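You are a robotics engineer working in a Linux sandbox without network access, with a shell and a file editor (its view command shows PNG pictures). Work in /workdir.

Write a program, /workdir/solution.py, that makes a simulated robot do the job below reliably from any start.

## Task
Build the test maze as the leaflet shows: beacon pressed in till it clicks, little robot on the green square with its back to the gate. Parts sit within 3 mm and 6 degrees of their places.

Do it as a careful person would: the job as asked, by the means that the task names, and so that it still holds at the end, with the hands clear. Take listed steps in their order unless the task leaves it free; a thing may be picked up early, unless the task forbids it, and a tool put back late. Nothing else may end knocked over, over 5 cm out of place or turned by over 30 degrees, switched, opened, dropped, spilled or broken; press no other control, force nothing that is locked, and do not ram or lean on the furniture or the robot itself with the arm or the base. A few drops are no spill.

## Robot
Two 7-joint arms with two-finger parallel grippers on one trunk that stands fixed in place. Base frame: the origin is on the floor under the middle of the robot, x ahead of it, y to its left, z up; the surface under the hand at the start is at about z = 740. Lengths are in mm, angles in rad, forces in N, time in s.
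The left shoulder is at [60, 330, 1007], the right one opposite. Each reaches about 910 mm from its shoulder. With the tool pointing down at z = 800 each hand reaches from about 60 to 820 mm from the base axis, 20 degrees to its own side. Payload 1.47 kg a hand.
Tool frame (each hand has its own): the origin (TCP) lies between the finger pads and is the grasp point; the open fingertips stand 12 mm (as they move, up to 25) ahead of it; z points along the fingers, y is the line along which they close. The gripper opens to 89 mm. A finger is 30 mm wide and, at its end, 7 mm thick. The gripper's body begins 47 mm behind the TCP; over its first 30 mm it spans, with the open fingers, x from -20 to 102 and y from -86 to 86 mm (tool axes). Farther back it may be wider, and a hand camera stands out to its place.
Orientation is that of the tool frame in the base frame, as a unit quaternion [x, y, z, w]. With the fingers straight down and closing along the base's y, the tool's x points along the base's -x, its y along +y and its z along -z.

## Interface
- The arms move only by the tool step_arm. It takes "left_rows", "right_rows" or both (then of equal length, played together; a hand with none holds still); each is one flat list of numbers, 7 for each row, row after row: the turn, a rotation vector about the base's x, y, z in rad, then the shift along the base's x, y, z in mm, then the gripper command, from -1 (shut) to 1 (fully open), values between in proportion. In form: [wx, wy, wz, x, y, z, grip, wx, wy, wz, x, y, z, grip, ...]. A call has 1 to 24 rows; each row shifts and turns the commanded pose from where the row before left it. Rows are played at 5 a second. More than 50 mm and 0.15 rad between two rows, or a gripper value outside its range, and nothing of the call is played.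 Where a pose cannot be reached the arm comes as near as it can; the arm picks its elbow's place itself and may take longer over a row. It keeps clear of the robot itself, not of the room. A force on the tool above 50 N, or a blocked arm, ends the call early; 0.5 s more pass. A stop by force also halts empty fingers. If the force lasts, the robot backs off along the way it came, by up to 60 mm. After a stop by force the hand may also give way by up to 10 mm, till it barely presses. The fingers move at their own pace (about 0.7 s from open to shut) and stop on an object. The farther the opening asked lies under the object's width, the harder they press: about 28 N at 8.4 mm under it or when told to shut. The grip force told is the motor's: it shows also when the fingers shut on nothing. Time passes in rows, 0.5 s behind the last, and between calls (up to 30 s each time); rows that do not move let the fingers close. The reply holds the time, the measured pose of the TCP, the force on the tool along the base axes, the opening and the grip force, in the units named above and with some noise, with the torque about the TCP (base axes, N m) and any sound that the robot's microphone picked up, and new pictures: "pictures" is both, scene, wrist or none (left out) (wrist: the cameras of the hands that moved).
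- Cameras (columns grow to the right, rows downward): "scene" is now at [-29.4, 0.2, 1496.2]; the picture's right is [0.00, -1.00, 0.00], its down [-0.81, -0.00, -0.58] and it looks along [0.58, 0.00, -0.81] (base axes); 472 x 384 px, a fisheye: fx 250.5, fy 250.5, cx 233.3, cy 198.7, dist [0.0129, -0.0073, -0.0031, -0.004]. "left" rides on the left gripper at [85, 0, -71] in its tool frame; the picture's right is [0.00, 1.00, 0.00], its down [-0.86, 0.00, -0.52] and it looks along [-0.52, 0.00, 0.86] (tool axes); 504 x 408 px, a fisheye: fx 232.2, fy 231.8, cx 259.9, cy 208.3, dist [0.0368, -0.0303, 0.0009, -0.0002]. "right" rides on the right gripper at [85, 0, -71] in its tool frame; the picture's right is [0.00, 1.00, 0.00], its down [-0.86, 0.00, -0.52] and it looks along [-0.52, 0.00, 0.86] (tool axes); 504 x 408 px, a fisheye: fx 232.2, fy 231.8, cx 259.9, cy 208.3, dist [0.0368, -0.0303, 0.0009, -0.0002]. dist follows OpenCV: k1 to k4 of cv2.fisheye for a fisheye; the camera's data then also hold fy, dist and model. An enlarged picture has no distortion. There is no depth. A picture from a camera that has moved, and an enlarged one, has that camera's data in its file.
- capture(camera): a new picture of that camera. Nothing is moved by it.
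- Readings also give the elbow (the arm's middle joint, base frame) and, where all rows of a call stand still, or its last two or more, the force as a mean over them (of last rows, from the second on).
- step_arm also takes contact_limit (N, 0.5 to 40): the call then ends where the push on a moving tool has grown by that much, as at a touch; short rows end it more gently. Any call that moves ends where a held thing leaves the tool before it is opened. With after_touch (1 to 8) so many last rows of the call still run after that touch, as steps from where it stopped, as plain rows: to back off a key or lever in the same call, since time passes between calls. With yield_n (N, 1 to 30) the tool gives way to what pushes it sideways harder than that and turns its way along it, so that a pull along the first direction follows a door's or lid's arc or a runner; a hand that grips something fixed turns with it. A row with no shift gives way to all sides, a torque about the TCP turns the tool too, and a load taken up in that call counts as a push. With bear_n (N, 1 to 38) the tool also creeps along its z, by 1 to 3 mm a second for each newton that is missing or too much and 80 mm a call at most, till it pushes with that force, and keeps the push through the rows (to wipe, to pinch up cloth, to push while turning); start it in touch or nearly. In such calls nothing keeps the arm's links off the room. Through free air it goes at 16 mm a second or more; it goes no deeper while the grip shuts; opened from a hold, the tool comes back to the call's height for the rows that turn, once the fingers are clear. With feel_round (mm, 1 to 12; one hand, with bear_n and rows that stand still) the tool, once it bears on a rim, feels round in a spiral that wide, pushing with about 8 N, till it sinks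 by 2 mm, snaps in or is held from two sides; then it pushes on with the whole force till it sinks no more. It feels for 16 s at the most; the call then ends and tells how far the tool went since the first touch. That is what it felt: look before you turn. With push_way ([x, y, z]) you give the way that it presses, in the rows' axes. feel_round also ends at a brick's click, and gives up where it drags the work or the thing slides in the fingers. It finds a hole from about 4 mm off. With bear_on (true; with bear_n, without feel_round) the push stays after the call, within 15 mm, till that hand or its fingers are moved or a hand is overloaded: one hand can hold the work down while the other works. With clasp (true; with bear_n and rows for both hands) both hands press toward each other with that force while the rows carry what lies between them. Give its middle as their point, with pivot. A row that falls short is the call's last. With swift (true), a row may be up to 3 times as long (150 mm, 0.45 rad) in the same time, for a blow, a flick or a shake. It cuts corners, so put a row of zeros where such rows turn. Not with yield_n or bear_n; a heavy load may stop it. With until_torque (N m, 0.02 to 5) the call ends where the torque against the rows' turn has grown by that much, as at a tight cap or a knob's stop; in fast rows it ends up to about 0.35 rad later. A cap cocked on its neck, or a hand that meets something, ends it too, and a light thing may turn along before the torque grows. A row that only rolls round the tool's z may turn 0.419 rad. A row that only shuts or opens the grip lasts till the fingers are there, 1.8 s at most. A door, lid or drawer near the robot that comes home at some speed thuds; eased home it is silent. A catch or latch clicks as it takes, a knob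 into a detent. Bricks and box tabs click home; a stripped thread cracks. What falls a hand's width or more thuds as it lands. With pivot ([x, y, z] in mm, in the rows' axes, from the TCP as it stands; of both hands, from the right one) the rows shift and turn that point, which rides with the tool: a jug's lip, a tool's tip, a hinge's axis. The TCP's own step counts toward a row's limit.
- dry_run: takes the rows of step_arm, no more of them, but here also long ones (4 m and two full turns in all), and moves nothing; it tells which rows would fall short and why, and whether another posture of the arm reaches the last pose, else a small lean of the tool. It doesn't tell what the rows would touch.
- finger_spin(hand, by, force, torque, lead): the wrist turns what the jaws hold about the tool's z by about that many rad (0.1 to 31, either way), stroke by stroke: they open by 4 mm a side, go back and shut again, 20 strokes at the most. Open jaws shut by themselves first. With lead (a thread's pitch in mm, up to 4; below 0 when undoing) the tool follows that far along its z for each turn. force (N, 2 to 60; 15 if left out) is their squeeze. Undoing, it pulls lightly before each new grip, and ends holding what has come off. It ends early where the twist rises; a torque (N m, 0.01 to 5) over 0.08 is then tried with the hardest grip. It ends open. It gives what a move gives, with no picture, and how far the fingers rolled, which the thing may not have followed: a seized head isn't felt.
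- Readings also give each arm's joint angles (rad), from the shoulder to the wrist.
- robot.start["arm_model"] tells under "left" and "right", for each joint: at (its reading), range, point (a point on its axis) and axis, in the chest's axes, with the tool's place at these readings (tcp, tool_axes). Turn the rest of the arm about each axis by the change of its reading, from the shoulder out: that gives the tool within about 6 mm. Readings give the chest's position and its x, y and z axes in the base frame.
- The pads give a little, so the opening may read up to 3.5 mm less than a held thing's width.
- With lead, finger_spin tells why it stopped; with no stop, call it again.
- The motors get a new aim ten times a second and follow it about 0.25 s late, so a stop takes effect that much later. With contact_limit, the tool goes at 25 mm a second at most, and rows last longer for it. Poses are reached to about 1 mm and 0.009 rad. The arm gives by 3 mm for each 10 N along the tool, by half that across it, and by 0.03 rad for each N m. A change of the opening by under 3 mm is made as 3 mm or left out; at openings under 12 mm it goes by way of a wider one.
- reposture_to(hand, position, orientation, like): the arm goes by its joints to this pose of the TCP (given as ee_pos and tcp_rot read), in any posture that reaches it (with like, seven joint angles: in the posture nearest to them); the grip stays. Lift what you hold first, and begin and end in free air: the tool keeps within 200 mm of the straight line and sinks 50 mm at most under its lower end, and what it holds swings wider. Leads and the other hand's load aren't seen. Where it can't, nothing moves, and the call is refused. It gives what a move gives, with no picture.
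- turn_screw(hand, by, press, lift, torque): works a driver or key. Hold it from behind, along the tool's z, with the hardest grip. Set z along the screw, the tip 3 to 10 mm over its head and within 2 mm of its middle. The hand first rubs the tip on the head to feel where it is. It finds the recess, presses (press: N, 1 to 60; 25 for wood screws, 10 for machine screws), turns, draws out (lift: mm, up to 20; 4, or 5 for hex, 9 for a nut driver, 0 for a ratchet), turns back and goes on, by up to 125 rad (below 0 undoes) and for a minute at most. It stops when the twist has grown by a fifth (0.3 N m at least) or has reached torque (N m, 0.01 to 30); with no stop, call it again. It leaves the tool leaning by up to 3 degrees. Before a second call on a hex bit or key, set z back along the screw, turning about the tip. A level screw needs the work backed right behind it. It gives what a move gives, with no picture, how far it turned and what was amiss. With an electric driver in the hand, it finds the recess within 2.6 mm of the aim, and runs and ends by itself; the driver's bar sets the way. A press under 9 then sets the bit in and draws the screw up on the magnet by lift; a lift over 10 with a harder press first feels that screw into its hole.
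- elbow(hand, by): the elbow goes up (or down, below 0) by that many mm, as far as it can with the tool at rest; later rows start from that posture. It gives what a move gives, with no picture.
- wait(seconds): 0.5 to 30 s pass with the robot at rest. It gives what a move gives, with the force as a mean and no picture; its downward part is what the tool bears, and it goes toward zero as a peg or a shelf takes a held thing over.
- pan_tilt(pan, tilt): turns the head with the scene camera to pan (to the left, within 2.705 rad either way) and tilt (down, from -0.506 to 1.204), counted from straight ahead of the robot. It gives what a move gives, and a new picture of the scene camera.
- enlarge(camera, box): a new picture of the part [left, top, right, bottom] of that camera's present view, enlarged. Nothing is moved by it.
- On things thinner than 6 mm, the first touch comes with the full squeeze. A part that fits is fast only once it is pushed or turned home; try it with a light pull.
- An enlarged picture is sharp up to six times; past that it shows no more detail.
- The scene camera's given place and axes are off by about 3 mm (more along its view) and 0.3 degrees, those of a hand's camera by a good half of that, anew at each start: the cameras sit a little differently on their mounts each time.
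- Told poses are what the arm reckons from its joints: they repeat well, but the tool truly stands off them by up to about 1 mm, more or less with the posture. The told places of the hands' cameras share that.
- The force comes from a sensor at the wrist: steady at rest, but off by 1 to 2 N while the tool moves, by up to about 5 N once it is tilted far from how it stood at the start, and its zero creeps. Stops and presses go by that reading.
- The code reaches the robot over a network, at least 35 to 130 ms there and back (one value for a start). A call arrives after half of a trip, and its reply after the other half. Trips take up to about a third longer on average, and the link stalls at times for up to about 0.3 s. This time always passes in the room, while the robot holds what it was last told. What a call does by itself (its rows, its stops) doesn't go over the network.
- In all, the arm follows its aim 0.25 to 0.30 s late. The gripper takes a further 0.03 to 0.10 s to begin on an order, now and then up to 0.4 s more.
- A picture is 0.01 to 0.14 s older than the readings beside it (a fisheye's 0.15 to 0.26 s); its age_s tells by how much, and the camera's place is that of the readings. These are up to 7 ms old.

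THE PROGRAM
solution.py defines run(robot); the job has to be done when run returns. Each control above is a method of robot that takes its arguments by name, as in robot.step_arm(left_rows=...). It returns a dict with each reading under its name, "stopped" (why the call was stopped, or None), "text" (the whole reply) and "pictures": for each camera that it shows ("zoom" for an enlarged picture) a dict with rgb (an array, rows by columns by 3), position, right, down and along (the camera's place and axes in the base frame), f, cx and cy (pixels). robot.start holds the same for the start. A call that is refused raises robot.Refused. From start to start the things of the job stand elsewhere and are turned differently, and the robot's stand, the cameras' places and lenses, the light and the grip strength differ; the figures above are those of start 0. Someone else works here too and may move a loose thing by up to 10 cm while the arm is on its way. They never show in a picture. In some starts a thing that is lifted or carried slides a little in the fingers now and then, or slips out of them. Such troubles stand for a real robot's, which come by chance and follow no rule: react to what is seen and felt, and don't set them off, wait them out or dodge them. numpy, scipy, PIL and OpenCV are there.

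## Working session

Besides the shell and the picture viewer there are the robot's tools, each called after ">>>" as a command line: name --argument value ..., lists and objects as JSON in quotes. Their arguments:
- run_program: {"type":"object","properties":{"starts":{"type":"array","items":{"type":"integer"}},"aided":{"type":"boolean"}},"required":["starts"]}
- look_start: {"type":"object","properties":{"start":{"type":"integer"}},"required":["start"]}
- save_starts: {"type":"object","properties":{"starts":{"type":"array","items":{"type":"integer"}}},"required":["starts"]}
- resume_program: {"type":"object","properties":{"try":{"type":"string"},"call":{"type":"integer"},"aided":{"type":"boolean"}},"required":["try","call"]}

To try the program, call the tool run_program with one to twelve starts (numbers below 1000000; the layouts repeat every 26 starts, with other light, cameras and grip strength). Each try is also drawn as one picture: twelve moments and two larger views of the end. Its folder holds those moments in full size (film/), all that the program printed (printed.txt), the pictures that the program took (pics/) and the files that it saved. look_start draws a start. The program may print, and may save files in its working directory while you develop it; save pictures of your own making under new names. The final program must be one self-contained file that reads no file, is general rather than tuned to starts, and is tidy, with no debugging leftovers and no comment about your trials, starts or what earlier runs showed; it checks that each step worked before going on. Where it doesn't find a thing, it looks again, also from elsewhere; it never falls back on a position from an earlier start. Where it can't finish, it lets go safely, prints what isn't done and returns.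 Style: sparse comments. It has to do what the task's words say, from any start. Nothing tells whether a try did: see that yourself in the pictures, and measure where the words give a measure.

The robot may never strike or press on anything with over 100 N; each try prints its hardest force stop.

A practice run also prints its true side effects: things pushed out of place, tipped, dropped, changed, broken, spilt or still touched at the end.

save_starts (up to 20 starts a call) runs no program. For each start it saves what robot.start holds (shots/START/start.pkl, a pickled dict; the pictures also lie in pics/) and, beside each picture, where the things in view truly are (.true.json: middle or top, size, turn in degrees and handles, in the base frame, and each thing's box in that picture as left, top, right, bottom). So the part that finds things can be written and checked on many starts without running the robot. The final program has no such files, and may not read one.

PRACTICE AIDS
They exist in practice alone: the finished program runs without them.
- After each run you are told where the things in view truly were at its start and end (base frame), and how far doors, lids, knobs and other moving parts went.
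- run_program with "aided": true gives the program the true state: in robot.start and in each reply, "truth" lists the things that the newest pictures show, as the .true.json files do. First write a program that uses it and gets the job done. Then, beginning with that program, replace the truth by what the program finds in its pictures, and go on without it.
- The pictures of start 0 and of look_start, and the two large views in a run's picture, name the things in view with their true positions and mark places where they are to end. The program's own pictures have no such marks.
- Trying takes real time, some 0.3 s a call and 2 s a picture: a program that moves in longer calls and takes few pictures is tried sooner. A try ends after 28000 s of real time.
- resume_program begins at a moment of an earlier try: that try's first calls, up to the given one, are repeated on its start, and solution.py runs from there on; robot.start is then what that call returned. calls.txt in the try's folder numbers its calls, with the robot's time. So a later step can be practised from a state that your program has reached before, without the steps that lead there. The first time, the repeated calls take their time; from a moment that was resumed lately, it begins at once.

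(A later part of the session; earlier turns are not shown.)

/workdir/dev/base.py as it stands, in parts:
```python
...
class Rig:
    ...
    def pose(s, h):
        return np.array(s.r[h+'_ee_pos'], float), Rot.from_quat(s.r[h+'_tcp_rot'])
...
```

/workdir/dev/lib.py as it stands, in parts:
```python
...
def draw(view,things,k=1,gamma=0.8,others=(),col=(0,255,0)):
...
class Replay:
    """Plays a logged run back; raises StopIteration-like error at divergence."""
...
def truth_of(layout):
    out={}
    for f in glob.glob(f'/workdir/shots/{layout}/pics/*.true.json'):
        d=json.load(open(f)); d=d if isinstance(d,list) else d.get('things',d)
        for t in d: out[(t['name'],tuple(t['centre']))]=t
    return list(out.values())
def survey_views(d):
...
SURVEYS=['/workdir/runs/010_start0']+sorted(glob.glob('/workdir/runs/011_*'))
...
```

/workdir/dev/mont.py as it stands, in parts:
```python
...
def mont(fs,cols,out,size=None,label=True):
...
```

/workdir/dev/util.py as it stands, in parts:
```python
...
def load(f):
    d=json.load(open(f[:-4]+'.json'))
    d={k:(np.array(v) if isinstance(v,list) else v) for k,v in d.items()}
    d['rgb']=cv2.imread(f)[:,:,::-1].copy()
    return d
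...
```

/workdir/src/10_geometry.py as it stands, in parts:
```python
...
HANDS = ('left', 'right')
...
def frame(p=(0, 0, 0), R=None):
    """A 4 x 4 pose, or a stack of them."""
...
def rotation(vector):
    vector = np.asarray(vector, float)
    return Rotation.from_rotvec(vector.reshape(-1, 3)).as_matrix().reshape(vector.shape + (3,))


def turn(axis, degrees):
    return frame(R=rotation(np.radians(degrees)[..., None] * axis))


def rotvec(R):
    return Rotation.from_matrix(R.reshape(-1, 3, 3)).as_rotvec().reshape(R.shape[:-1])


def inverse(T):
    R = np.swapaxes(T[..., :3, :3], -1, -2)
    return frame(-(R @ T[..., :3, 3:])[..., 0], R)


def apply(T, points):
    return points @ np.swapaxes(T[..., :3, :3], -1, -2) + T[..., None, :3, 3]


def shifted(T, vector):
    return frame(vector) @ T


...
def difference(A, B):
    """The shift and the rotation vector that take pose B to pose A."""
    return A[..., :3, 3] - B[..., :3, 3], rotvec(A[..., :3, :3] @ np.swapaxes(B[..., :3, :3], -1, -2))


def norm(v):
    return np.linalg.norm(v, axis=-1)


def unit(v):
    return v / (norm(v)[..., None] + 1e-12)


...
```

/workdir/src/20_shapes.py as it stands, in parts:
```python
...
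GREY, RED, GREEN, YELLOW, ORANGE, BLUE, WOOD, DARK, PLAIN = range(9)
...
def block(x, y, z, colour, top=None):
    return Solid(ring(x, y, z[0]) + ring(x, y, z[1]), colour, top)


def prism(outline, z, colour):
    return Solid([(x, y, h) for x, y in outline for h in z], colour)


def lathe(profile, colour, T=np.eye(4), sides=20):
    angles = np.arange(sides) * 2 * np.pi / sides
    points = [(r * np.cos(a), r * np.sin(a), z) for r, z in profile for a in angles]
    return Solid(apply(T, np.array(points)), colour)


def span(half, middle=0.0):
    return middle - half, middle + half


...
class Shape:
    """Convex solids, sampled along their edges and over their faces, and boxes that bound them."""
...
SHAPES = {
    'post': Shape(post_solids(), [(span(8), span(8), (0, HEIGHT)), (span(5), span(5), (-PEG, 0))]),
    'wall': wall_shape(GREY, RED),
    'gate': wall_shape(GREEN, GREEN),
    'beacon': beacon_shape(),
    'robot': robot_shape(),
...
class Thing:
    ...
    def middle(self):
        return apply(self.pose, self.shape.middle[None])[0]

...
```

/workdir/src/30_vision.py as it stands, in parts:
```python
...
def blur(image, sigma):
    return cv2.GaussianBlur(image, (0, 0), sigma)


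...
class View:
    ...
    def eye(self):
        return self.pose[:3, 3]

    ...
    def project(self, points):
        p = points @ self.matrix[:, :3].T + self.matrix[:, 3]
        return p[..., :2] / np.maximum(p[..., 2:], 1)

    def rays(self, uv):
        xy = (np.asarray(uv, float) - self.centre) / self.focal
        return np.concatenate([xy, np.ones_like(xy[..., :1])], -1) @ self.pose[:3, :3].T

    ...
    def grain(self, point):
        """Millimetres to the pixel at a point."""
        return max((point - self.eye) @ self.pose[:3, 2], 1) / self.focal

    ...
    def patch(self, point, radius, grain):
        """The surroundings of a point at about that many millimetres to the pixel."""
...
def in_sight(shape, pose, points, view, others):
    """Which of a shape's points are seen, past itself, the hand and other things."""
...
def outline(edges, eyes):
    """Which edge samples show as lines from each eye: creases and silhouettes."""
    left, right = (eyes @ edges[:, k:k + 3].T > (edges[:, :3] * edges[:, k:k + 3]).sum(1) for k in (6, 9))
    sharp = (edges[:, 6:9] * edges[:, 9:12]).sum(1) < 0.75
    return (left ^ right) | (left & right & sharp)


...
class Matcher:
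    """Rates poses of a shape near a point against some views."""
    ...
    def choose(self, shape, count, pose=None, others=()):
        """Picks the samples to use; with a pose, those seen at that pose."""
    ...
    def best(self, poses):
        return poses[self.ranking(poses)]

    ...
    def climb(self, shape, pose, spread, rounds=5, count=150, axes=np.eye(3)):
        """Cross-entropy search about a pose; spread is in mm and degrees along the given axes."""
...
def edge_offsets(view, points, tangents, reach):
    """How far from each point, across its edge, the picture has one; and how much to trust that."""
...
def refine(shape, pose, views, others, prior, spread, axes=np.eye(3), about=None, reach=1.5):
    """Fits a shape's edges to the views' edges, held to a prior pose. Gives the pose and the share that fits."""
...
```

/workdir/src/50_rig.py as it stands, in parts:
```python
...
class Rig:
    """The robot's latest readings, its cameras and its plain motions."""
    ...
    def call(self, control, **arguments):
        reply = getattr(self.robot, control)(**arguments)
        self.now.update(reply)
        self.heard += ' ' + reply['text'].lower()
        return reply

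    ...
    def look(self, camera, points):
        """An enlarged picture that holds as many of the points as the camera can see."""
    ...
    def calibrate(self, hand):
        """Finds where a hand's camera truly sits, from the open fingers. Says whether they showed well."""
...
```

```bash
cd /workdir && cat dev/t2.py dev/t3.py dev/wrap.py dev/lib.py dev/detect.py dev/close.py
```

```text
def cuboid(xs, ys, zs):
    return np.array(list(itertools.product(xs, ys, zs)), float)

def tiles(rig, camera, xs, ys, level):
    return [rig.look(camera, cuboid(x, y, (level, level + 40))) for x in zip(xs, xs[1:]) for y in zip(ys, ys[1:])]

def pointing_down(position, yaw, tilt=0):
    return frame(position) @ turn(Z, yaw) @ turn(Y, 180 + tilt)

def run(robot):
    rig = Rig(robot)
    for hand in HANDS:
        arm = rig.arms[hand]
        rig.reposture(hand, arm.postures(pointing_down((230, 480 * arm.side, 1120), 90 * arm.side)[None])[0][0])
    rig.aim_head(0.0, 0.8)
    vs = tiles(rig, 'scene', (270, 560, 960), np.linspace(-640, 640, 5), 740)
    m = mosaic(vs, 750, (270, 960), (-640, 640), 0.9)
    px=m.image[::6,::6][m.valid[::6,::6]>0]
    ch=np.log(px[:,[0,2]]+.01)-np.log(px[:,[1]]+.01)
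    med=np.median(ch,0); g=np.exp(-np.array([med[0],0,med[1]])).astype(np.float32)
    m.image*=g
    sh=SHAPES['board']
    M=Matcher([m],np.array([620,0,760.]),450,4).choose(sh,150,frame((620,0,755)))
    grid=np.array(list(itertools.product(range(480,760,7),range(-220,221,7),range(-12,13,3))),float)
    P=frame(np.c_[grid[:,:2],np.full(len(grid),755)])@turn(Z,grid[:,2])
    sc=np.concatenate([M.rate(P[i:i+2000])[0] for i in range(0,len(P),2000)])
    b=P[sc.argmax()]
    bx,by=b[:2,3]
    rig.look('scene', cuboid((bx+200,),(by-120,by+310),(740,)).tolist()+cuboid((bx+350,),(by-120,by+310),(1010,)).tolist())
    for hand in HANDS:
        arm = rig.arms[hand]; s = arm.side
        opts=[]
        for x,h,tilt in itertools.product((100,70,40,0),(440,400),(15,22,30,38)):
            T = turn(Y,-tilt) @ pointing_down((0,0,0), 90*s)
            T[:3,3] = np.array((bx+x, by*0.5+160*s, 740+h)) - (T @ rig.mounts[hand])[:3,3]
            opts.append((T, -x/60+tilt/20-h/100))
        q,c=arm.postures(np.array([o[0] for o in opts]))
        k=(c+[o[1] for o in opts]).argmin()
        print(hand,list(itertools.product((100,70,40,0),(440,400),(15,22,30,38)))[k],c[k])
        rig.reposture(hand,q[k])
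        rig.call('wait',seconds=0.5)
        print(rig.calibrate(hand), rig.corrections[hand][:3,3].round(2))
        tiles(rig, hand, (400,680,960), s*np.array((-40,170,380,620)), 740)
        for yaw in (90,180) :
            q,c=arm.postures(pointing_down((bx-40,by+40*s,880),yaw*s)[None])
            if c[0]<4:
                rig.reposture(hand,q[0]); rig.call('wait',seconds=0.5)
                rig.look(hand,cuboid((bx-140,bx+60),(by+40*s-100,by+40*s+100),(755,790)))
        rig.reposture(hand, arm.postures(pointing_down((230, 480 * arm.side, 1120), 90 * arm.side)[None])[0][0])
def pointing_down(position, yaw, tilt=0):
    return frame(position) @ turn(Z, yaw) @ turn(Y, 180 + tilt)

def run(robot):
    rig = Rig(robot)
    def park(hand):
        arm = rig.arms[hand]
        rig.reposture(hand, arm.postures(pointing_down((230, 480 * arm.side, 1120), 90 * arm.side)[None])[0][0])
    for hand in HANDS: park(hand)
    for hand, items, spots in (('left', [((530,497,766),40),((435,416,752),42),((413,236,763),30)], [(350,120),(760,470)]), ('right',[((389,-220,758),44)], [(340,-80),(640,-460)])):
        arm = rig.arms[hand]
        rig.call('wait', seconds=0.5)
        print(rig.calibrate(hand), rig.corrections[hand][:3,3].round(2))
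        for P, half in items:
            for yaw, tilt in ((0,10),(50,-10),(100,20),(150,0),(200,20),(250,-5),(300,20),(120,-25)):
                T = pointing_down((0,0,0), yaw*arm.side, -tilt)
                T[:3,3] = np.array(P) - T[:3,:3] @ np.array((5,0,135))
                q,c = arm.postures(T[None])
                if c[0] < 5 and T[2,3] > 850:
                    try:
                        rig.step(hand,(0,0,60)); rig.reposture(hand, arm.postures(shifted(T,(0,0,60))[None])[0][0]); rig.glide(hand,T,rest=3)
                    except robot.Refused as e:
                        print('refused', str(e)[:80]); continue
                    rig.look(hand, P + half*np.vstack([np.eye(3),-np.eye(3)]))
        for x,y in spots:
            rig.step(hand,(0,0,80))
            T = pointing_down((x,y,900), 90*arm.side)
            rig.reposture(hand, arm.postures(T[None])[0][0])
            for w in (89, 20):
                rig.grip(hand, w)
                rig.glide(hand, pointing_down((x,y,740+fingertip(w)+8), 90*arm.side), rest=2)
                f0 = rig.force(hand)
                st = rig.step(hand, (0,0,-14), pace=1.0, contact_limit=4)
                r = rig.call('wait', seconds=0.5)
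                print(hand,x,y,w,rig.width(hand),st,'tip z %.2f'%(rig.tool(hand)[2,3]-fingertip(rig.width(hand))),rig.force(hand)-f0)
                rig.step(hand,(0,0,30))
            rig.grip(hand,89)
        rig.step(hand,(0,0,100)); park(hand)


_run = run
def run(robot):
    import pickle, time
    log = []
    class Logged:
        start = robot.start
        Refused = robot.Refused
        def __getattr__(self, name):
            def f(**kw):
                try:
                    r = getattr(robot, name)(**kw)
                except robot.Refused as e:
                    log.append((name, kw, str(e))); raise
                log.append((name, kw, slim(r)))
                return r
            return f
    def slim(r):
        r = dict(r)
        r['pictures'] = {c: {k: v for k, v in p.items() if k != 'rgb'} for c, p in (r.get('pictures') or {}).items()}
        return r
    log.append(('start', {}, slim(robot.start)))
    t = time.time(); c = time.process_time()
    try:
        _run(Logged())
    finally:
        pickle.dump(log, open('log.pkl', 'wb'))
        print('real %.0f cpu %.0f calls %d clock %.0f' % (time.time() - t, time.process_time() - c, len(log), [l[2] for l in log if isinstance(l[2], dict) and 'clock' in l[2]][-1]['clock']))
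import glob,sys,json,pickle,time,os
sys.path.insert(0,'/workdir/dev')
exec(''.join(open(f).read() for f in sorted(glob.glob('/workdir/src/*.py'))))
from mont import mont
np.set_printoptions(precision=2,suppress=True,linewidth=170)
def loadpic(f):
    d=json.load(open(f[:-4]+'.json'))
    d={k:(np.array(v) if isinstance(v,list) else v) for k,v in d.items()}
    d['rgb']=cv2.imread(f)[:,:,::-1].copy()
    return d
def asview(p,gain=(1.12,1,0.95)):
    R=Rotation.from_matrix(np.array([p['right'],p['down'],p['along']]).T).as_matrix()
    return View((p['rgb']/255*np.array(gain)).astype(np.float32),frame(p['position'],R),p['f'],(p['cx'],p['cy']))
def draw(view,things,k=1,gamma=0.8,others=(),col=(0,255,0)):
    im=np.clip(view.image**gamma*255,0,255).astype(np.uint8)[:,:,::-1]
    im=cv2.resize(im,None,fx=k,fy=k,interpolation=cv2.INTER_CUBIC if k>1 else cv2.INTER_AREA).copy()
    for t in things:
        e=t.shape.edges[outline(t.shape.edges,apply(inverse(t.pose),view.eye[None]))[0]]
        e=e[in_sight(t.shape,t.pose,e[:,:3],view,others)]
        for u,v in (view.project(apply(t.pose,e[:,:3]))+0.5)*k-0.5:
            cv2.circle(im,(int(round(u*8)),int(round(v*8))),8 if k>=1.5 else 4,col,-1,cv2.LINE_AA,3)
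    return im
def truthpose(t):
    kind={'maze post':'post','maze wall':'wall','green gate':'gate','little robot':'robot'}.get(t['name'],t['name'])
    return kind,np.array(t['centre']),t['yaw'],t['tilt']
class Replay:
    """Plays a logged run back; raises StopIteration-like error at divergence."""
    class Refused(Exception): pass
    class Diverged(BaseException): pass
    def __init__(s,d,strict=True):
        s.d=d; s.log=pickle.load(open(d+'/log.pkl','rb')); s.i=0; s.strict=strict
        nums=sorted({int(os.path.basename(f).split('_')[0]) for f in glob.glob(d+'/pics/*.png')})
        s.num=dict(zip([i for i,l in enumerate(s.log) if isinstance(l[2],dict) and l[2]['pictures']],nums))
        s.start=s.reply(0)
    def reply(s,i):
        r=s.log[i][2]
        if isinstance(r,str): raise s.Refused(r)
        r=dict(r); r['pictures']={c:dict(p,rgb=cv2.imread(f'{s.d}/pics/{s.num[i]:03d}_{c}.png')[:,:,::-1].copy()) for c,p in r['pictures'].items()}
        return r
    def __getattr__(s,name):
        def f(**kw):
            s.i+=1
            if s.i>=len(s.log) or s.log[s.i][0]!=name: raise s.Diverged(f'call {s.i}: {name}')
            return s.reply(s.i)
        return f
def truth_of(layout):
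    out={}
    for f in glob.glob(f'/workdir/shots/{layout}/pics/*.true.json'):
        d=json.load(open(f)); d=d if isinstance(d,list) else d.get('things',d)
        for t in d: out[(t['name'],tuple(t['centre']))]=t
    return list(out.values())
def survey_views(d):
    R=Replay(d); rig=Rig(R); out={'scene':[],'left':[],'right':[]}; done=set()
    while R.i+1<len(R.log):
        name,kw,_=R.log[R.i+1]
        if name=='enlarge':
            cam=kw['camera']
            if cam in HANDS and cam not in done: rig.calibrate(cam); done.add(cam); continue
            out[cam].append(rig.look(cam,np.zeros((1,3))))
        elif name=='pan_tilt': rig.aim_head(0,0)
        else: rig.call(name,**kw)
    s=int(d.split('start')[1])%26
    ph=[t for t in truth_of(s) if 'holder' in t['name']][0]; c=ph['centre']
    B=frame((c[0]+15,c[1]-300,755) if ph['name']=='post holder' else (c[0],c[1]+300,755))
    return out,B,s
SURVEYS=['/workdir/runs/010_start0']+sorted(glob.glob('/workdir/runs/011_*'))
def stored(s):
    L,B=pickle.load(open(f'/workdir/dev/sv{s}.pkl','rb')); ms=[]
    for im,pose,f,c,valid,hands in L:
        m=View(im.astype(np.float32),pose,f,c,valid.astype(np.float32)); m.hand=[Hand(h,88.8) for h in hands]; ms.append(m)
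    return ms,B
PAL=np.array([(200,200,200),(0,0,255),(0,200,0),(0,255,255),(0,128,255),(255,80,0),(30,70,120)],np.float32)
def classes(v):
    e=np.maximum(v.evidence()[...,:DARK],0); return np.clip(e@PAL,0,255).astype(np.uint8)
exec(open('/workdir/dev/lib.py').read())
for s in map(int,sys.argv[1:]):
    ms,B=stored(s); t=time.time()
    sc=Scene(Thing('board',B)); sc.find_edges(ms[0]); sc.find_fixtures(ms); t1=time.time()-t
    sc.discover(ms)
    print(s,'t %.1f %.1f'%(t1,time.time()-t),sc.limits[1],[(f.kind[:4],*(f.pose[:2,3]-B[:2,3]).round().tolist(),round(float(heading(f.pose)),1)) for f in sc.fixtures[1:]])
    left=list(sc.parts); errs=[]
    for tr in truth_of(s):
        kind,c,yaw,tilt=truthpose(tr)
        if kind not in PARTS: continue
        near=[p for p in left if p.kind==kind and norm(p.middle-c)<15]
        if not near: print('   MISSING',kind,c,yaw,tilt); continue
        p=min(near,key=lambda p:norm(p.middle-c)); left.remove(p)
        e=p.middle-c; dl=lean(p.pose)-tilt
        errs.append(e)
        if norm(e)>3 or abs(dl)>3 or p.quality<.5: print('   off',kind,c,e.round(1),'lean',lean(p.pose).round(1),tilt,'q %.2f s %.2f'%(p.quality,p.share))
    for p in left: print('   EXTRA',p,lean(p.pose).round(),'q %.2f s %.2f'%(p.quality,p.share))
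    pickle.dump([(t.kind,t.pose) for t in sc.things()],open(f'/workdir/dev/scene{s}.pkl','wb'))
    if len(sys.argv)==2:
        cv2.imwrite('/workdir/pics/a.png',draw(ms[0],sc.things()))
        cv2.imwrite('/workdir/pics/b.png',np.hstack([draw(m,sc.things()) for m in ms[1:]]))
exec(open('/workdir/dev/lib.py').read())
d='/workdir/runs/008_start0'
fs=sorted(glob.glob(d+'/pics/*zoom.png')); log=pickle.load(open(d+'/log.pkl','rb'))
def toolof(r,h): return frame(r[h+'_ee_pos'],Rotation.from_quat(r[h+'_tcp_rot']).as_matrix())
cor={}
for h,k,l in (('left',1,0),('right',5,2)):
    V=[asview(loadpic(f)) for f in fs[k:k+2]]; tool=toolof(log[l][1],h); shape=finger_outline(88.8)
    for v in V: v.image=np.sqrt(v.image)
    m=Matcher(V,tool[:3,3],200,.5).choose(shape,200,tool); cam=V[0].pose
    p=m.climb(shape,tool,(2,2,4,0,0,0),7,400,cam[:3,:3]); p,sh=refine(shape,p,V,[],tool,(2,2,4,.17,.17,.17),cam[:3,:3],cam[:3,3],1.0)
    cor[h]=inverse(cam)@tool@inverse(p)@cam
CV={}
for name,k,h in (('robot',8,'left'),('beacon',13,'left'),('wall',18,'right')):
    CV[name]=[asview(loadpic(f)) for f in fs[k:k+5]]
    for v in CV[name]: v.pose=v.pose@cor[h]
TP={'robot':frame((530,497,740))@turn(Z,137),'wall':frame((389,-220,740))@turn(Z,60),'beacon':frame((435,416,752))@turn(Z,-176)@turn(Y,90)@frame((0,0,-26))}
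def show(name,shape,poses,half,k=1.5,out='/workdir/pics/a.png',cols=3):
    ims=[]
    for v,p in zip(CV[name],poses):
        pv=v.patch(apply(p,shape.middle[None])[0],half,0.01)
        ims.append(draw(pv,[Thing(name,p,shape)],k=560/pv.size.max(),gamma=0.6))
    mont(ims,cols,out)
```

```bash
cd /workdir && cat dev/mont.py && ls runs/012_start0 runs/012_start0/pics | head -80 && cat > dev/c12.py <<'EOF'
exec(open('/workdir/dev/lib.py').read())
R=Replay('/workdir/runs/012_start0'); rig=Rig(R); done=set(); CV={'robot':[],'beacon':[],'post':[],'wall':[]}
PL={'robot':(530,497,766),'beacon':(435,416,752),'post':(413,236,763),'wall':(389,-220,758)}
while R.i+1<len(R.log):
    name,kw,r=R.log[R.i+1]
    if isinstance(r,str): R.i+=1; continue
    if name=='enlarge':
        cam=kw['camera']
        if cam not in done: rig.calibrate(cam); done.add(cam); continue
        v=rig.look(cam,np.zeros((1,3))); v.image*=np.float32((1.12,1,0.95))
        k=min(PL,key=lambda k:norm(v.project(np.array(PL[k],float))-v.size/2)); CV[k].append(v)
    else: rig.call(name,**kw)
TP={'robot':frame((530,497,740))@turn(Z,137),'wall':frame((389,-220,740))@turn(Z,60),'beacon':frame((435,416,752))@turn(Z,-176)@turn(Y,90)@frame((0,0,-26))}
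def show(name,shape,poses,half,out='/workdir/pics/a.png',cols=4,size=420,over=True):
    ims=[]
    for v,p in zip(CV[name],poses):
        pv=v.patch(apply(p,shape.middle[None])[0],half,0.01)
        ims.append(draw(pv,[Thing(name,p,shape)] if over else [],k=size/pv.size.max(),gamma=0.6))
    mont(ims,cols,out)
EOF
python3 -c "
exec(open('dev/c12.py').read())
print({k:len(v) for k,v in CV.items()})
sh=SHAPES['robot']; ps=[refine(sh,TP['robot'],[v],[],TP['robot'],(1.5,1.5,1.5,.1,.1,.5))[0] for v in CV['robot']]
show('robot',sh,ps,38,over=False)
show('robot',sh,ps,38,out='pics/b.png')
"
```

```text
import cv2,glob,numpy as np,sys
def mont(fs,cols,out,size=None,label=True):
    ims=[]
    for f in fs:
        im=cv2.imread(f) if isinstance(f,str) else f
        if size:
            k=size/max(im.shape[:2]); im=cv2.resize(im,None,fx=k,fy=k,interpolation=cv2.INTER_AREA if k<1 else cv2.INTER_CUBIC)
        if label and isinstance(f,str): cv2.putText(im,f.split('/')[-1][:-4],(3,14),0,0.45,(0,255,255),1)
        ims.append(im)
    H=max(i.shape[0] for i in ims); W=max(i.shape[1] for i in ims)
    rows=-(-len(ims)//cols)
    m=np.zeros((rows*H,cols*W,3),np.uint8)
    for i,im in enumerate(ims): m[i//cols*H:i//cols*H+im.shape[0], i%cols*W:i%cols*W+im.shape[1]]=im
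    cv2.imwrite(out,m)
if __name__=='__main__':
    cols=int(sys.argv[1]); size=int(sys.argv[2]); mont(sys.argv[3:],cols,'/workdir/pics/m.png',size or None)
runs/012_start0:
calls.txt
film
film.png
log.pkl
pics
printed.txt
solution.py

runs/012_start0/pics:
000_left.json
000_left.png
000_right.json
000_right.png
000_scene.json
000_scene.png
005_zoom.json
005_zoom.png
006_zoom.json
006_zoom.png
011_zoom.json
011_zoom.png
016_zoom.json
016_zoom.png
021_zoom.json
021_zoom.png
025_zoom.json
025_zoom.png
030_zoom.json
030_zoom.png
035_zoom.json
035_zoom.png
040_zoom.json
040_zoom.png
045_zoom.json
045_zoom.png
050_zoom.json
050_zoom.png
055_zoom.json
055_zoom.png
060_zoom.json
060_zoom.png
065_zoom.json
065_zoom.png
069_zoom.json
069_zoom.png
074_zoom.json
074_zoom.png
079_zoom.json
079_zoom.png
084_zoom.json
084_zoom.png
089_zoom.json
089_zoom.png
094_zoom.json
094_zoom.png
098_zoom.json
098_zoom.png
103_zoom.json
103_zoom.png
108_zoom.json
108_zoom.png
112_zoom.json
112_zoom.png
117_zoom.json
117_zoom.png
122_zoom.json
122_zoom.png
158_zoom.json
158_zoom.png
159_zoom.json
159_zoom.png
164_zoom.json
164_zoom.png
168_zoom.json
168_zoom.png
173_zoom.json
173_zoom.png
177_zoom.json
177_zoom.png
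{'robot': 8, 'beacon': 8, 'post': 8, 'wall': 8}
```

View /workdir/pics/b.png

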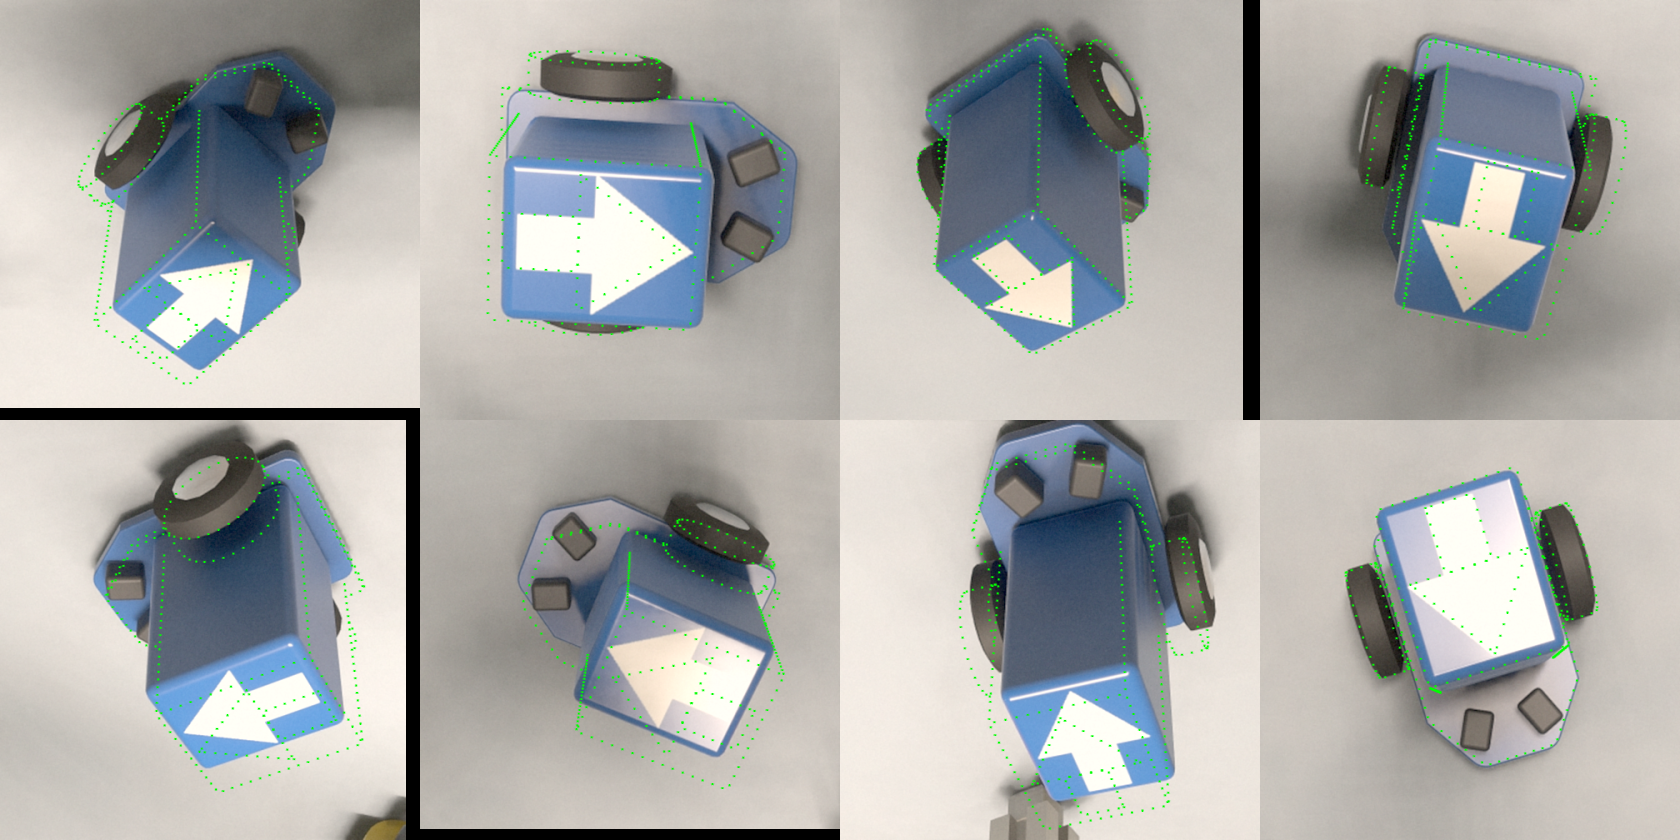

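```bash
cd /workdir && cat > dev/tri.py <<'EOF'
exec(open('/workdir/dev/c12.py').read())
from scipy.optimize import least_squares
sh=SHAPES['robot']; ps=[refine(sh,TP['robot'],[v],[],TP['robot'],(1.5,1.5,1.5,.1,.1,.5))[0] for v in CV['robot']]
PV=[v.patch(apply(p,sh.middle[None])[0],38,0.01) for v,p in zip(CV['robot'],ps)]
obs={ # name: {tile:(u,v)}
'tip':{0:(252,260),1:(693,253),2:(1074,327),3:(1464,312),4:(183,732),5:(610,647),6:(1070,691)},
'headL':{0:(239,334),1:(597,176),2:(1072,261),3:(1545,245),4:(278,742),5:(659,727),6:(1038,758)},
'headR':{0:(160,275),1:(591,314),2:(984,307),3:(1422,220),4:(229,670),5:(705,628),6:(1151,736),7:(1409,588)},
'tailL':{0:(178,350),1:(517,214),2:(1005,240),3:(1524,172),4:(320,701),6:(1089,791),7:(1473,493)},
'tailR':{0:(147,328),1:(517,268),2:(972,259),3:(1476,162),4:(304,672),6:(1133,783),7:(1425,508)},
'noseL':{0:(335,105),1:(797,152),5:(518,580),6:(1003,434),7:(1560,745)},
'noseR':{0:(281,49),1:(792,235),5:(539,509),6:(1083,424),7:(1483,768)},
'shL':{1:(736,102),6:(978,501),7:(1579,678),5:(552,637)},
'shR':{0:(219,69),1:(719,283),5:(611,496),6:(1140,467),7:(1426,724),4:(122,521)},
'senL':{0:(303,134),1:(754,163),5:(552,595),6:(1019,493),7:(1540,711)},
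'senR':{0:(264,96),1:(748,241),5:(575,537),6:(1088,477),7:(1477,729),4:(125,583)},
'hubR':{0:(124,131),4:(202,475)},'hubL':{2:(1118,87),6:(1206,572)},
}
obs['headL'][0],obs['headR'][0]=obs['headL'][0],obs['headR'][0]
def tri(o):
    A=[];b=[]
    for t,(u,v) in o.items():
        pv=PV[t]; k=420/pv.size.max(); uv=(np.array([u-420*(t%4),v-420*(t//4)])+.5)/k-.5
        r=unit(pv.rays(uv)); M=np.eye(3)-np.outer(r,r); A.append(M); b.append(M@pv.eye)
    p=np.linalg.lstsq(np.vstack(A),np.concatenate(b),rcond=None)[0]
    return p,[round(float(norm(M@p-bb)),1) for M,bb in zip(A,b)]
for n,o in obs.items():
    p,r=tri(o); print(n,apply(inverse(TP['robot']),p[None])[0],r)
EOF
python3 dev/tri.py
```

```text
tip [ 8.11 -2.24 48.16] [0.3, 1.3, 0.8, 0.5, 0.2, 1.4, 0.4]
headL [-5.65  5.23 51.6 ] [14.9, 4.9, 4.2, 3.7, 2.2, 0.4, 2.6]
headR [-7.3  -9.69 45.51] [15.6, 2.2, 4.3, 2.8, 1.8, 3.0, 3.2, 2.1]
tailL [-17.73   1.23  49.67] [6.7, 2.5, 1.0, 1.2, 0.6, 1.0, 2.7]
tailR [-18.38  -4.55  47.42] [5.4, 1.0, 2.2, 1.3, 0.6, 1.8, 1.6]
noseL [28.43  2.84  8.45] [9.8, 5.8, 1.2, 4.1, 5.5]
noseR [26.21 -6.89 -9.14] [9.9, 4.4, 3.8, 5.4, 2.2]
shL [15.32 14.76 -1.88] [1.5, 0.6, 1.9, 1.1]
shR [ 13.85 -12.93 -10.7 ] [22.1, 7.4, 5.4, 6.8, 5.1, 4.5]
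senL [20.37  2.24 12.35] [7.7, 4.7, 1.1, 2.7, 4.1]
senR [18.76 -6.53  0.92] [8.2, 3.0, 2.8, 3.2, 1.8, 2.5]
hubR [ -7.8    3.49 -24.2 ] [14.3, 14.3]
hubL [-5.99 -4.04 -2.43] [21.8, 21.8]
```

```bash
cd /workdir && cat >> dev/tri.py <<'EOF'
print()
# decide sides by projecting
for base in ('head','tail','nose','sh','sen','hub'):
    L,Rr=obs[base+'L'],obs[base+'R']; tiles=sorted(set(L)|set(Rr)); best=None
    for flips in itertools.product((0,1),repeat=len(tiles)):
        a,b={}, {}
        for t,f in zip(tiles,flips):
            if t in L: (b if f else a)[t]=L[t]
            if t in Rr: (a if f else b)[t]=Rr[t]
        if len(a)<2 or len(b)<2: continue
        (p,r),(q,s)=tri(a),tri(b); c=sum(x*x for x in r+s)
        if best is None or c<best[0]: best=c,p,q,r,s
    print(base,apply(inverse(TP['robot']),np.array(best[1:3])).round(1).tolist(),best[3:])
print([t for t in truth_of(0) if 'robot' in t['name'] or 'beacon' in t['name']][:2])
EOF
python3 dev/tri.py | tail -8
```

```text
head [[-6.7, -12.2, 48.2], [-6.3, 8.2, 48.1]] ([0.7, 1.4, 0.6, 0.2, 0.1, 1.2, 0.5, 2.0], [0.3, 1.4, 0.7, 0.7, 0.4, 1.3, 0.4])
tail [[-18.1, -5.7, 48.5], [-18.0, 2.3, 48.5]] ([1.0, 1.4, 0.8, 0.3, 0.2, 0.8, 1.9], [0.9, 1.3, 0.9, 0.6, 0.3, 0.5, 2.0])
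nose [[27.3, -9.8, 0.5], [27.1, 6.1, -2.9]] ([0.9, 2.6, 2.2, 1.1, 2.1], [0.6, 1.6, 1.1, 1.2, 2.3])
sh [[14.7, -18.2, -0.9], [15.6, 14.3, -0.6]] ([1.5, 0.3, 1.8, 1.0, 1.5], [1.4, 1.5, 0.9, 0.3, 2.3])
sen [[19.1, -8.7, 5.2], [19.2, 4.5, 4.9]] ([0.2, 1.3, 0.4, 1.5, 0.6, 2.0], [1.1, 1.6, 1.3, 0.5, 1.9])
hub [[-7.7, -25.1, 7.1], [-6.1, 20.5, 6.0]] ([0.0, 0.0], [0.1, 0.1])
[{'name': 'little robot', 'centre': [530.0, 497.0, 766.0], 'size': [45.0, 51.0, 52.0], 'yaw': 47.0, 'tilt': 0, 'foot_top_z': [740.0, 792.0], 'box': [438, 183, 467, 219]}, {'name': 'beacon', 'centre': [435.0, 416.0, 752.0], 'size': [24.0, 24.0, 72.0], 'yaw': -176.0, 'tilt': 90, 'foot_top_z': [740.0, 764.0], 'box': [423, 122, 449, 168]}]
```

```bash
cd /workdir && cat runs/012_start0/printed.txt | cut -c1-150 | head; cat > dev/ba.py <<'EOF'
exec(open('/workdir/dev/c12.py').read())
from scipy.optimize import least_squares
print(rig.corrections['left'][:3,3], np.degrees(rotvec(rig.corrections['left'][:3,:3])))
# per-view position of the post, free in the plane across the view
sh=SHAPES['post']
tr=[t for t in truth_of(0) if norm(np.array(t['centre'])-PL['post'])<5][0]; print(tr)
P0=frame((413,236,750))@turn(Z,tr['yaw'])
for v in CV['post']:
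    m=Matcher([v],P0[:3,3]+(0,0,13),45,0.5).choose(sh,200,P0)
    p=m.climb(sh,P0,(2,2,0,0,0,2),6,200)
    p,s=refine(sh,p,[v],[],p,(2,2,.1,.1,.1,2))
    e=p[:3,3]-P0[:3,3]
    print(e,'%.2f'%s,'cam',v.pose[:3,:3].T@e,'look',v.pose[:3,2], 'dist %.0f'%norm(v.eye-p[:3,3]))
EOF
python3 dev/ba.py
```

```text
True [-0.02 -1.01  1.7 ]
left 350 120 89 88.8 stopped in row 11 (left hand): the force on the tool changed by as much as was asked; the commanded pose now lies on the row's li
left 350 120 20 19.5 stopped in row 10 (left hand): the force on the tool changed by as much as was asked; the commanded pose now lies on the row's li
left 760 470 89 88.8 None tip z 1109.85 [-0.3  0.4  0.1]
left 760 470 20 19.5 None tip z 1091.55 [-0.4  0.5  0. ]
True [ 0.25  0.05 -3.91]
right 340 -80 89 88.8 stopped in row 11 (right hand): the force on the tool changed by as much as was asked; the commanded pose now lies on the row's 
right 340 -80 20 19.9 stopped in row 11 (right hand): the force on the tool changed by as much as was asked; the commanded pose now lies on the row's 
right 640 -460 89 88.8 stopped in row 12 (right hand): the force on the tool changed by as much as was asked; the commanded pose now lies on the row's
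right 640 -460 20 19.5 stopped in row 12 (right hand): the force on the tool changed by as much as was asked; the commanded pose now lies on the row's
[-0.02 -1.01  1.7 ] [-0.04  0.    0.07]
{'name': 'maze post', 'centre': [413.0, 236.0, 763.0], 'size': [16.0, 16.0, 46.0], 'yaw': 91.0, 'tilt': 0, 'foot_top_z': [740.0, 786.0], 'box': [337, 115, 360, 133]}
[-2.74  2.33 -0.04] 0.95 cam [ 2.33 -2.08 -1.78] look [ 0.66 -0.   -0.75] dist 229
[-1.49  0.92  0.  ] 0.91 cam [ 1.73 -0.24 -0.1 ] look [ 0.24  0.28 -0.93] dist 231
[ 0.51 -0.72 -0.04] 0.92 cam [-0.37 -0.53 -0.6 ] look [-0.14  0.77 -0.63] dist 227
[ 2.03  0.83 -0.01] 0.98 cam [-1.74 -1.16 -0.67] look [-0.45  0.26 -0.86] dist 231
[ 3.13  3.05 -0.06] 0.94 cam [-1.81 -2.54 -3.07] look [-0.73 -0.27 -0.63] dist 226
[0.98 4.33 0.  ] 0.99 cam [-0.58 -3.95 -1.94] look [-0.15 -0.41 -0.9 ] dist 231
[-0.87  4.8  -0.05] 0.92 cam [ 1.64 -2.92 -3.54] look [ 0.39 -0.67 -0.63] dist 227
[0.81 0.33 0.01] 0.94 cam [-0.86 -0.12 -0.02] look [-0.05  0.09 -0.99] dist 232
```

```bash
cd /workdir && cat > dev/ba2.py <<'EOF'
exec(open('/workdir/dev/lib.py').read())
from scipy.optimize import least_squares
out=[]
for d in SURVEYS:
    V,B,s=survey_views(d)
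    sh=SHAPES['board']
    for h in HANDS:
        vs=V[h]; groups=[vs[:6]]+[[v] for v in vs[6:]]; obs=[]
        for g in groups:
            for v in g: v.image*=np.float32((1.12,1,0.95))
            p=B
            m=Matcher(g,B[:3,3],260,1.0).choose(sh,300,B); p=m.climb(sh,B,(2,2,1,0,0,.3),4,120)
            for it in range(2): p,share=refine(sh,p,g,[],p,(5,5,5,1,1,1),reach=1.5)
            obs.append((g[0].pose,inverse(g[0].pose)@p,share))
        out.append((s,h,B,obs))
pickle.dump(out,open('/workdir/dev/ba2.pkl','wb'))
EOF
time python3 dev/ba2.py; cat > dev/ba3.py <<'EOF'
exec(open('/workdir/dev/lib.py').read())
from scipy.optimize import least_squares
out=pickle.load(open('/workdir/dev/ba2.pkl','rb')); rows=[]
for s,h,B,obs in out:
    if len(obs)<3: continue
    def res(x):
        C=frame(x[:3],rotation(np.radians(x[3:6]))); W=shifted(B@turn(Z,x[9]),x[6:9]); r=[]
        for cam,rel,share in obs:
            seen=cam@C@rel; at=apply(inverse(W),(cam[:3,3]+cam[:3,2]*(cam[2,3]-755)/-cam[2,2])[None]); at[:,:2]=np.clip(at[:,:2],-120,120)
            r+=list((apply(seen,at)-apply(W,at))[0]/0.5)+list(np.degrees(difference(seen,W)[1])/0.08)
        return np.r_[r,x[:3]/5,x[3:6]/1]
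    f=least_squares(res,np.zeros(10)); x=f.x
    C=frame(x[:3],rotation(np.radians(x[3:6]))); fp=np.array([[0,36,105.]])
    print(s,h[0],x.round(2),'at fingers',(apply(C,fp)-fp)[0],'rms %.1f'%np.sqrt((f.fun**2).mean()),[round(float(o[2]),2) for o in obs]); rows.append(np.r_[x,(apply(C,fp)-fp)[0]])
rows=np.array(rows); print(np.median(rows,0)); print(rows.std(0))
EOF
python3 dev/ba3.py
```

```text
0 l [ 0.14  2.23  0.78 -0.01  0.04 -0.07  1.33  2.23 -0.39  0.14] at fingers [0.26 2.25 0.77] rms 0.8 [0.79, 0.86, 0.85]
0 r [ 0.73  0.28  0.46  0.02 -0.07  0.12  1.21  0.77 -0.9  -0.1 ] at fingers [0.53 0.25 0.47] rms 0.7 [0.78, 0.81, 0.87]
1 l [-1.4   0.56  0.41  0.05  0.22 -0.03  2.   -0.37  0.26  0.04] at fingers [-0.98  0.46  0.45] rms 0.7 [0.79, 0.83, 0.84]
1 r [ 0.28  1.85  0.13 -0.08 -0.2   0.18  1.32 -0.99  0.03 -0.26] at fingers [-0.2   1.99  0.08] rms 0.8 [0.81, 0.84, 0.88]
2 l [-0.04 -1.1   1.28  0.2  -0.44  0.28  0.84 -1.39 -3.13 -0.35] at fingers [-1.02 -1.47  1.4 ] rms 0.8 [0.77, 0.86, 0.86]
2 r [-0.64  1.04  1.63  0.09  0.01 -0.03  0.19 -0.84 -1.97  0.09] at fingers [-0.6   0.88  1.68] rms 0.3 [0.77, 0.84, 0.8]
3 l [ 1.12  0.12 -1.94  0.01  0.27 -0.02 -0.58 -2.11  0.31  0.04] at fingers [ 1.63  0.1  -1.93] rms 0.6 [0.78, 0.83, 0.86]
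3 r [-0.61  0.45 -1.31 -0.19 -0.21  0.17  0.84  0.42  1.05 -0.29] at fingers [-1.1   0.81 -1.43] rms 0.9 [0.77, 0.85, 0.87]
4 l [-0.5  -0.4  -1.18 -0.12  0.08 -0.09  1.5  -1.59  0.93  0.05] at fingers [-0.3  -0.18 -1.26] rms 0.8 [0.78, 0.84, 0.87]
4 r [-0.76  1.25  0.35  0.1  -0.1   0.01  0.39 -1.22 -1.09 -0.13] at fingers [-0.95  1.06  0.41] rms 0.5 [0.76, 0.79, 0.85]
5 l [ 1.94  0.57  1.17  0.17  0.14  0.04 -1.09  0.73 -2.21 -0.01] at fingers [2.17 0.25 1.27] rms 0.4 [0.81, 0.84, 0.84]
5 r [-0.45 -0.15 -0.69  0.01 -0.1   0.09  0.93  1.14  0.08 -0.13] at fingers [-0.68 -0.16 -0.68] rms 0.6 [0.81, 0.81, 0.84]
6 l [ 0.82  1.62  1.26  0.02  0.18  0.06 -0.08  1.95 -1.53  0.05] at fingers [1.11 1.58 1.27] rms 0.3 [0.81, 0.84, 0.85]
6 r [ 0.31 -0.12 -0.83  0.09 -0.09  0.03  1.23  0.83 -0.14 -0.13] at fingers [ 0.12 -0.29 -0.77] rms 0.9 [0.74, 0.74, 0.81]
7 l [ 1.41  0.01  0.64 -0.06  0.06  0.09 -1.03 -0.6  -1.89 -0.06] at fingers [1.46 0.12 0.6 ] rms 0.3 [0.76, 0.81, 0.84]
7 r [-0.91 -1.62  1.12 -0.12 -0.03  0.08 -0.43  1.65 -1.23  0.11] at fingers [-1.01 -1.39  1.04] rms 0.6 [0.73, 0.82, 0.84]
8 l [ 1.75 -0.3  -0.63 -0.05  0.13  0.07 -0.71 -0.88 -1.05  0.03] at fingers [ 1.94 -0.22 -0.66] rms 0.4 [0.79, 0.82, 0.82]
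8 r [-0.74  0.5  -1.8  -0.07 -0.05  0.04 -0.43  1.42  0.24 -0.02] at fingers [-0.85  0.62 -1.84] rms 0.4 [0.8, 0.83, 0.85]
9 l [-1.17  1.71  1.06  0.04  0.16 -0.05  1.98  1.55 -0.53  0.03] at fingers [-0.85  1.64  1.08] rms 0.3 [0.79, 0.84, 0.83]
9 r [ 0.29 -0.08  0.78 -0.11  0.16 -0.12  1.96 -0.16 -0.98  0.03] at fingers [0.67 0.13 0.71] rms 0.4 [0.78, 0.83, 0.84]
10 l [ 1.28 -0.   -0.23  0.08  0.16 -0.02  0.13 -0.77 -1.03  0.11] at fingers [ 1.59 -0.15 -0.18] rms 0.3 [0.81, 0.79, 0.83]
10 r [-1.44 -0.42  1.   -0.08  0.15 -0.03 -0.86  0.62 -1.98  0.08] at fingers [-1.15 -0.27  0.95] rms 0.2 [0.79, 0.82, 0.84]
11 l [ 0.8   0.61 -2.61 -0.05  0.01  0.01  0.48 -1.43  1.45  0.1 ] at fingers [ 0.8   0.71 -2.64] rms 0.5 [0.81, 0.87, 0.88]
11 r [-0.61  1.16 -2.56 -0.11 -0.13 -0.08  0.5  -0.58  0.24 -0.07] at fingers [-0.81  1.37 -2.64] rms 0.5 [0.78, 0.82, 0.85]
12 l [ 0.72  1.75 -1.76  0.1   0.18 -0.06  0.04 -0.67  2.13  0.07] at fingers [ 1.08  1.57 -1.7 ] rms 0.6 [0.79, 0.84, 0.86]
12 r [-0.11 -1.04  1.77  0.22 -0.08 -0.07  0.5  -0.25 -3.69  0.  ] at fingers [-0.22 -1.43  1.9 ] rms 0.5 [0.73, 0.8, 0.85]
[ 0.05  0.37  0.38  0.01  0.03  0.01  0.49 -0.31 -0.71  0.03 -0.21  0.25  0.43]
[0.94 0.95 1.3  0.1  0.16 0.09 0.93 1.18 1.34 0.13 1.05 0.98 1.33]
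real	0m40.310s
user	1m3.887s
sys	0m1.062s
```

```bash
cd /workdir && cat > dev/pfit.py <<'EOF'
exec(open('/workdir/dev/c12.py').read())
def rshape(p):
    x0,x1,w,c,xb,xs,xn,pw,nw,pz,wx,wr,w0,w1,at,ah,ap,tw,hw=p
    plate=[(x,y*s) for x,y in ((xb,pw),(xs,pw),(xn,nw)) for s in (-1,1)]
    solids=[block((x0,x1),span(w),(pz,52-c),BLUE),prism(plate,(pz-1.6,pz),BLUE),block((at,ah),span(tw),(52-c,52),GREY),prism([(ah,-hw),(ah,hw),(ap,0)],(52-c,52),GREY)]
    for s in (-1,1):
        solids.append(lathe([(wr,w0*s),(wr,w1*s)],DARK,frame((wx,0,wr))@turn(X,90),16))
    return Shape(solids,[((-22, 8), span(12), (0, 52))],1.5)
names='x0,x1,w,c,xb,xs,xn,pw,nw,pz,wx,wr,w0,w1,at,ah,ap,tw,hw'.split(',')
def pfit(name,make,p,pose0,steps,rounds=3):
    sh=make(p); poses=[]
    Ms=[Matcher([v],apply(pose0,sh.middle[None])[0],55,0.3) for v in CV[name]]
    for v,m in zip(CV[name],Ms):
        m.choose(sh,300,pose0); q=m.climb(sh,pose0,(2.5,2.5,1,0.3,0.3,1.5),7,200); poses.append(q)
    def cost(p,fit=False):
        sh=make(p); tot=0;n=0
        for i,v in enumerate(CV[name]):
            if fit: poses[i]=refine(sh,poses[i],[v],[],poses[i],(2,2,1,.3,.3,1),reach=1.0)[0]
            e=sh.edges[outline(sh.edges,apply(inverse(poses[i]),v.eye[None]))[0]]; e=e[in_sight(sh,poses[i],e[:,:3],v,[])]
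            if not hasattr(v,'smooth'): v.smooth=blur(v.image,.8)
            pts=apply(poses[i],e[:,:3]); g=v.grain(pts.mean(0))
            _,_,o,s=edge_offsets(v,pts,e[:,3:6]@poses[i][:3,:3].T,round(1.5/g))
            tot+=(s*np.exp(-.5*(o*g/.4)**2)*e[:,12]).sum(); n+=e[:,12].sum()
        return -tot/n
    p=np.array(p,float)
    for step in steps:
        c=cost(p,True)
        for i in range(len(p)):
            for sg in (1,-1):
                while True:
                    q=p.copy(); q[i]+=sg*step
                    try: cq=cost(q)
                    except Exception: break
                    if cq<c-1e-4: p,c=q,cq
                    else: break
        print(step,round(c,3),p.round(2).tolist(),flush=True)
    return p,poses
if __name__=='__main__':
    p,poses=pfit('robot',rshape,[-21.5,8.5,11.8,.15,-25.5,13.5,25.5,16,8,3.5,-8.5,11,17,22.5,-19.7,-8.2,6.4,4,10.1],TP['robot']@frame((1.7,-2,-2)),(0.5,0.25,0.25))
    print(dict(zip(names,p.round(2).tolist())))
    show('robot',rshape(p),poses,38,out='pics/b.png')
EOF
time python3 dev/pfit.py
```

```text
0.5 -0.66 [-21.5, 8.0, 11.8, 0.65, -25.0, 14.0, 25.5, 16.0, 8.0, 5.0, -8.5, 11.0, 17.5, 22.0, -19.7, -8.2, 6.4, 4.0, 10.6]
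0.25 -0.697 [-21.5, 8.0, 11.8, 0.9, -25.0, 13.75, 25.5, 16.0, 8.0, 5.0, -8.5, 11.0, 17.5, 22.0, -19.7, -8.2, 6.4, 4.0, 10.35]
0.25 -0.705 [-21.5, 8.0, 11.8, 0.9, -25.5, 13.75, 25.5, 16.0, 8.0, 5.0, -8.5, 11.0, 17.5, 22.0, -19.7, -8.2, 6.4, 4.0, 10.35]
{'x0': -21.5, 'x1': 8.0, 'w': 11.8, 'c': 0.9, 'xb': -25.5, 'xs': 13.75, 'xn': 25.5, 'pw': 16.0, 'nw': 8.0, 'pz': 5.0, 'wx': -8.5, 'wr': 11.0, 'w0': 17.5, 'w1': 22.0, 'at': -19.7, 'ah': -8.2, 'ap': 6.4, 'tw': 4.0, 'hw': 10.35}
real	0m11.136s
user	0m11.120s
sys	0m0.182s
```

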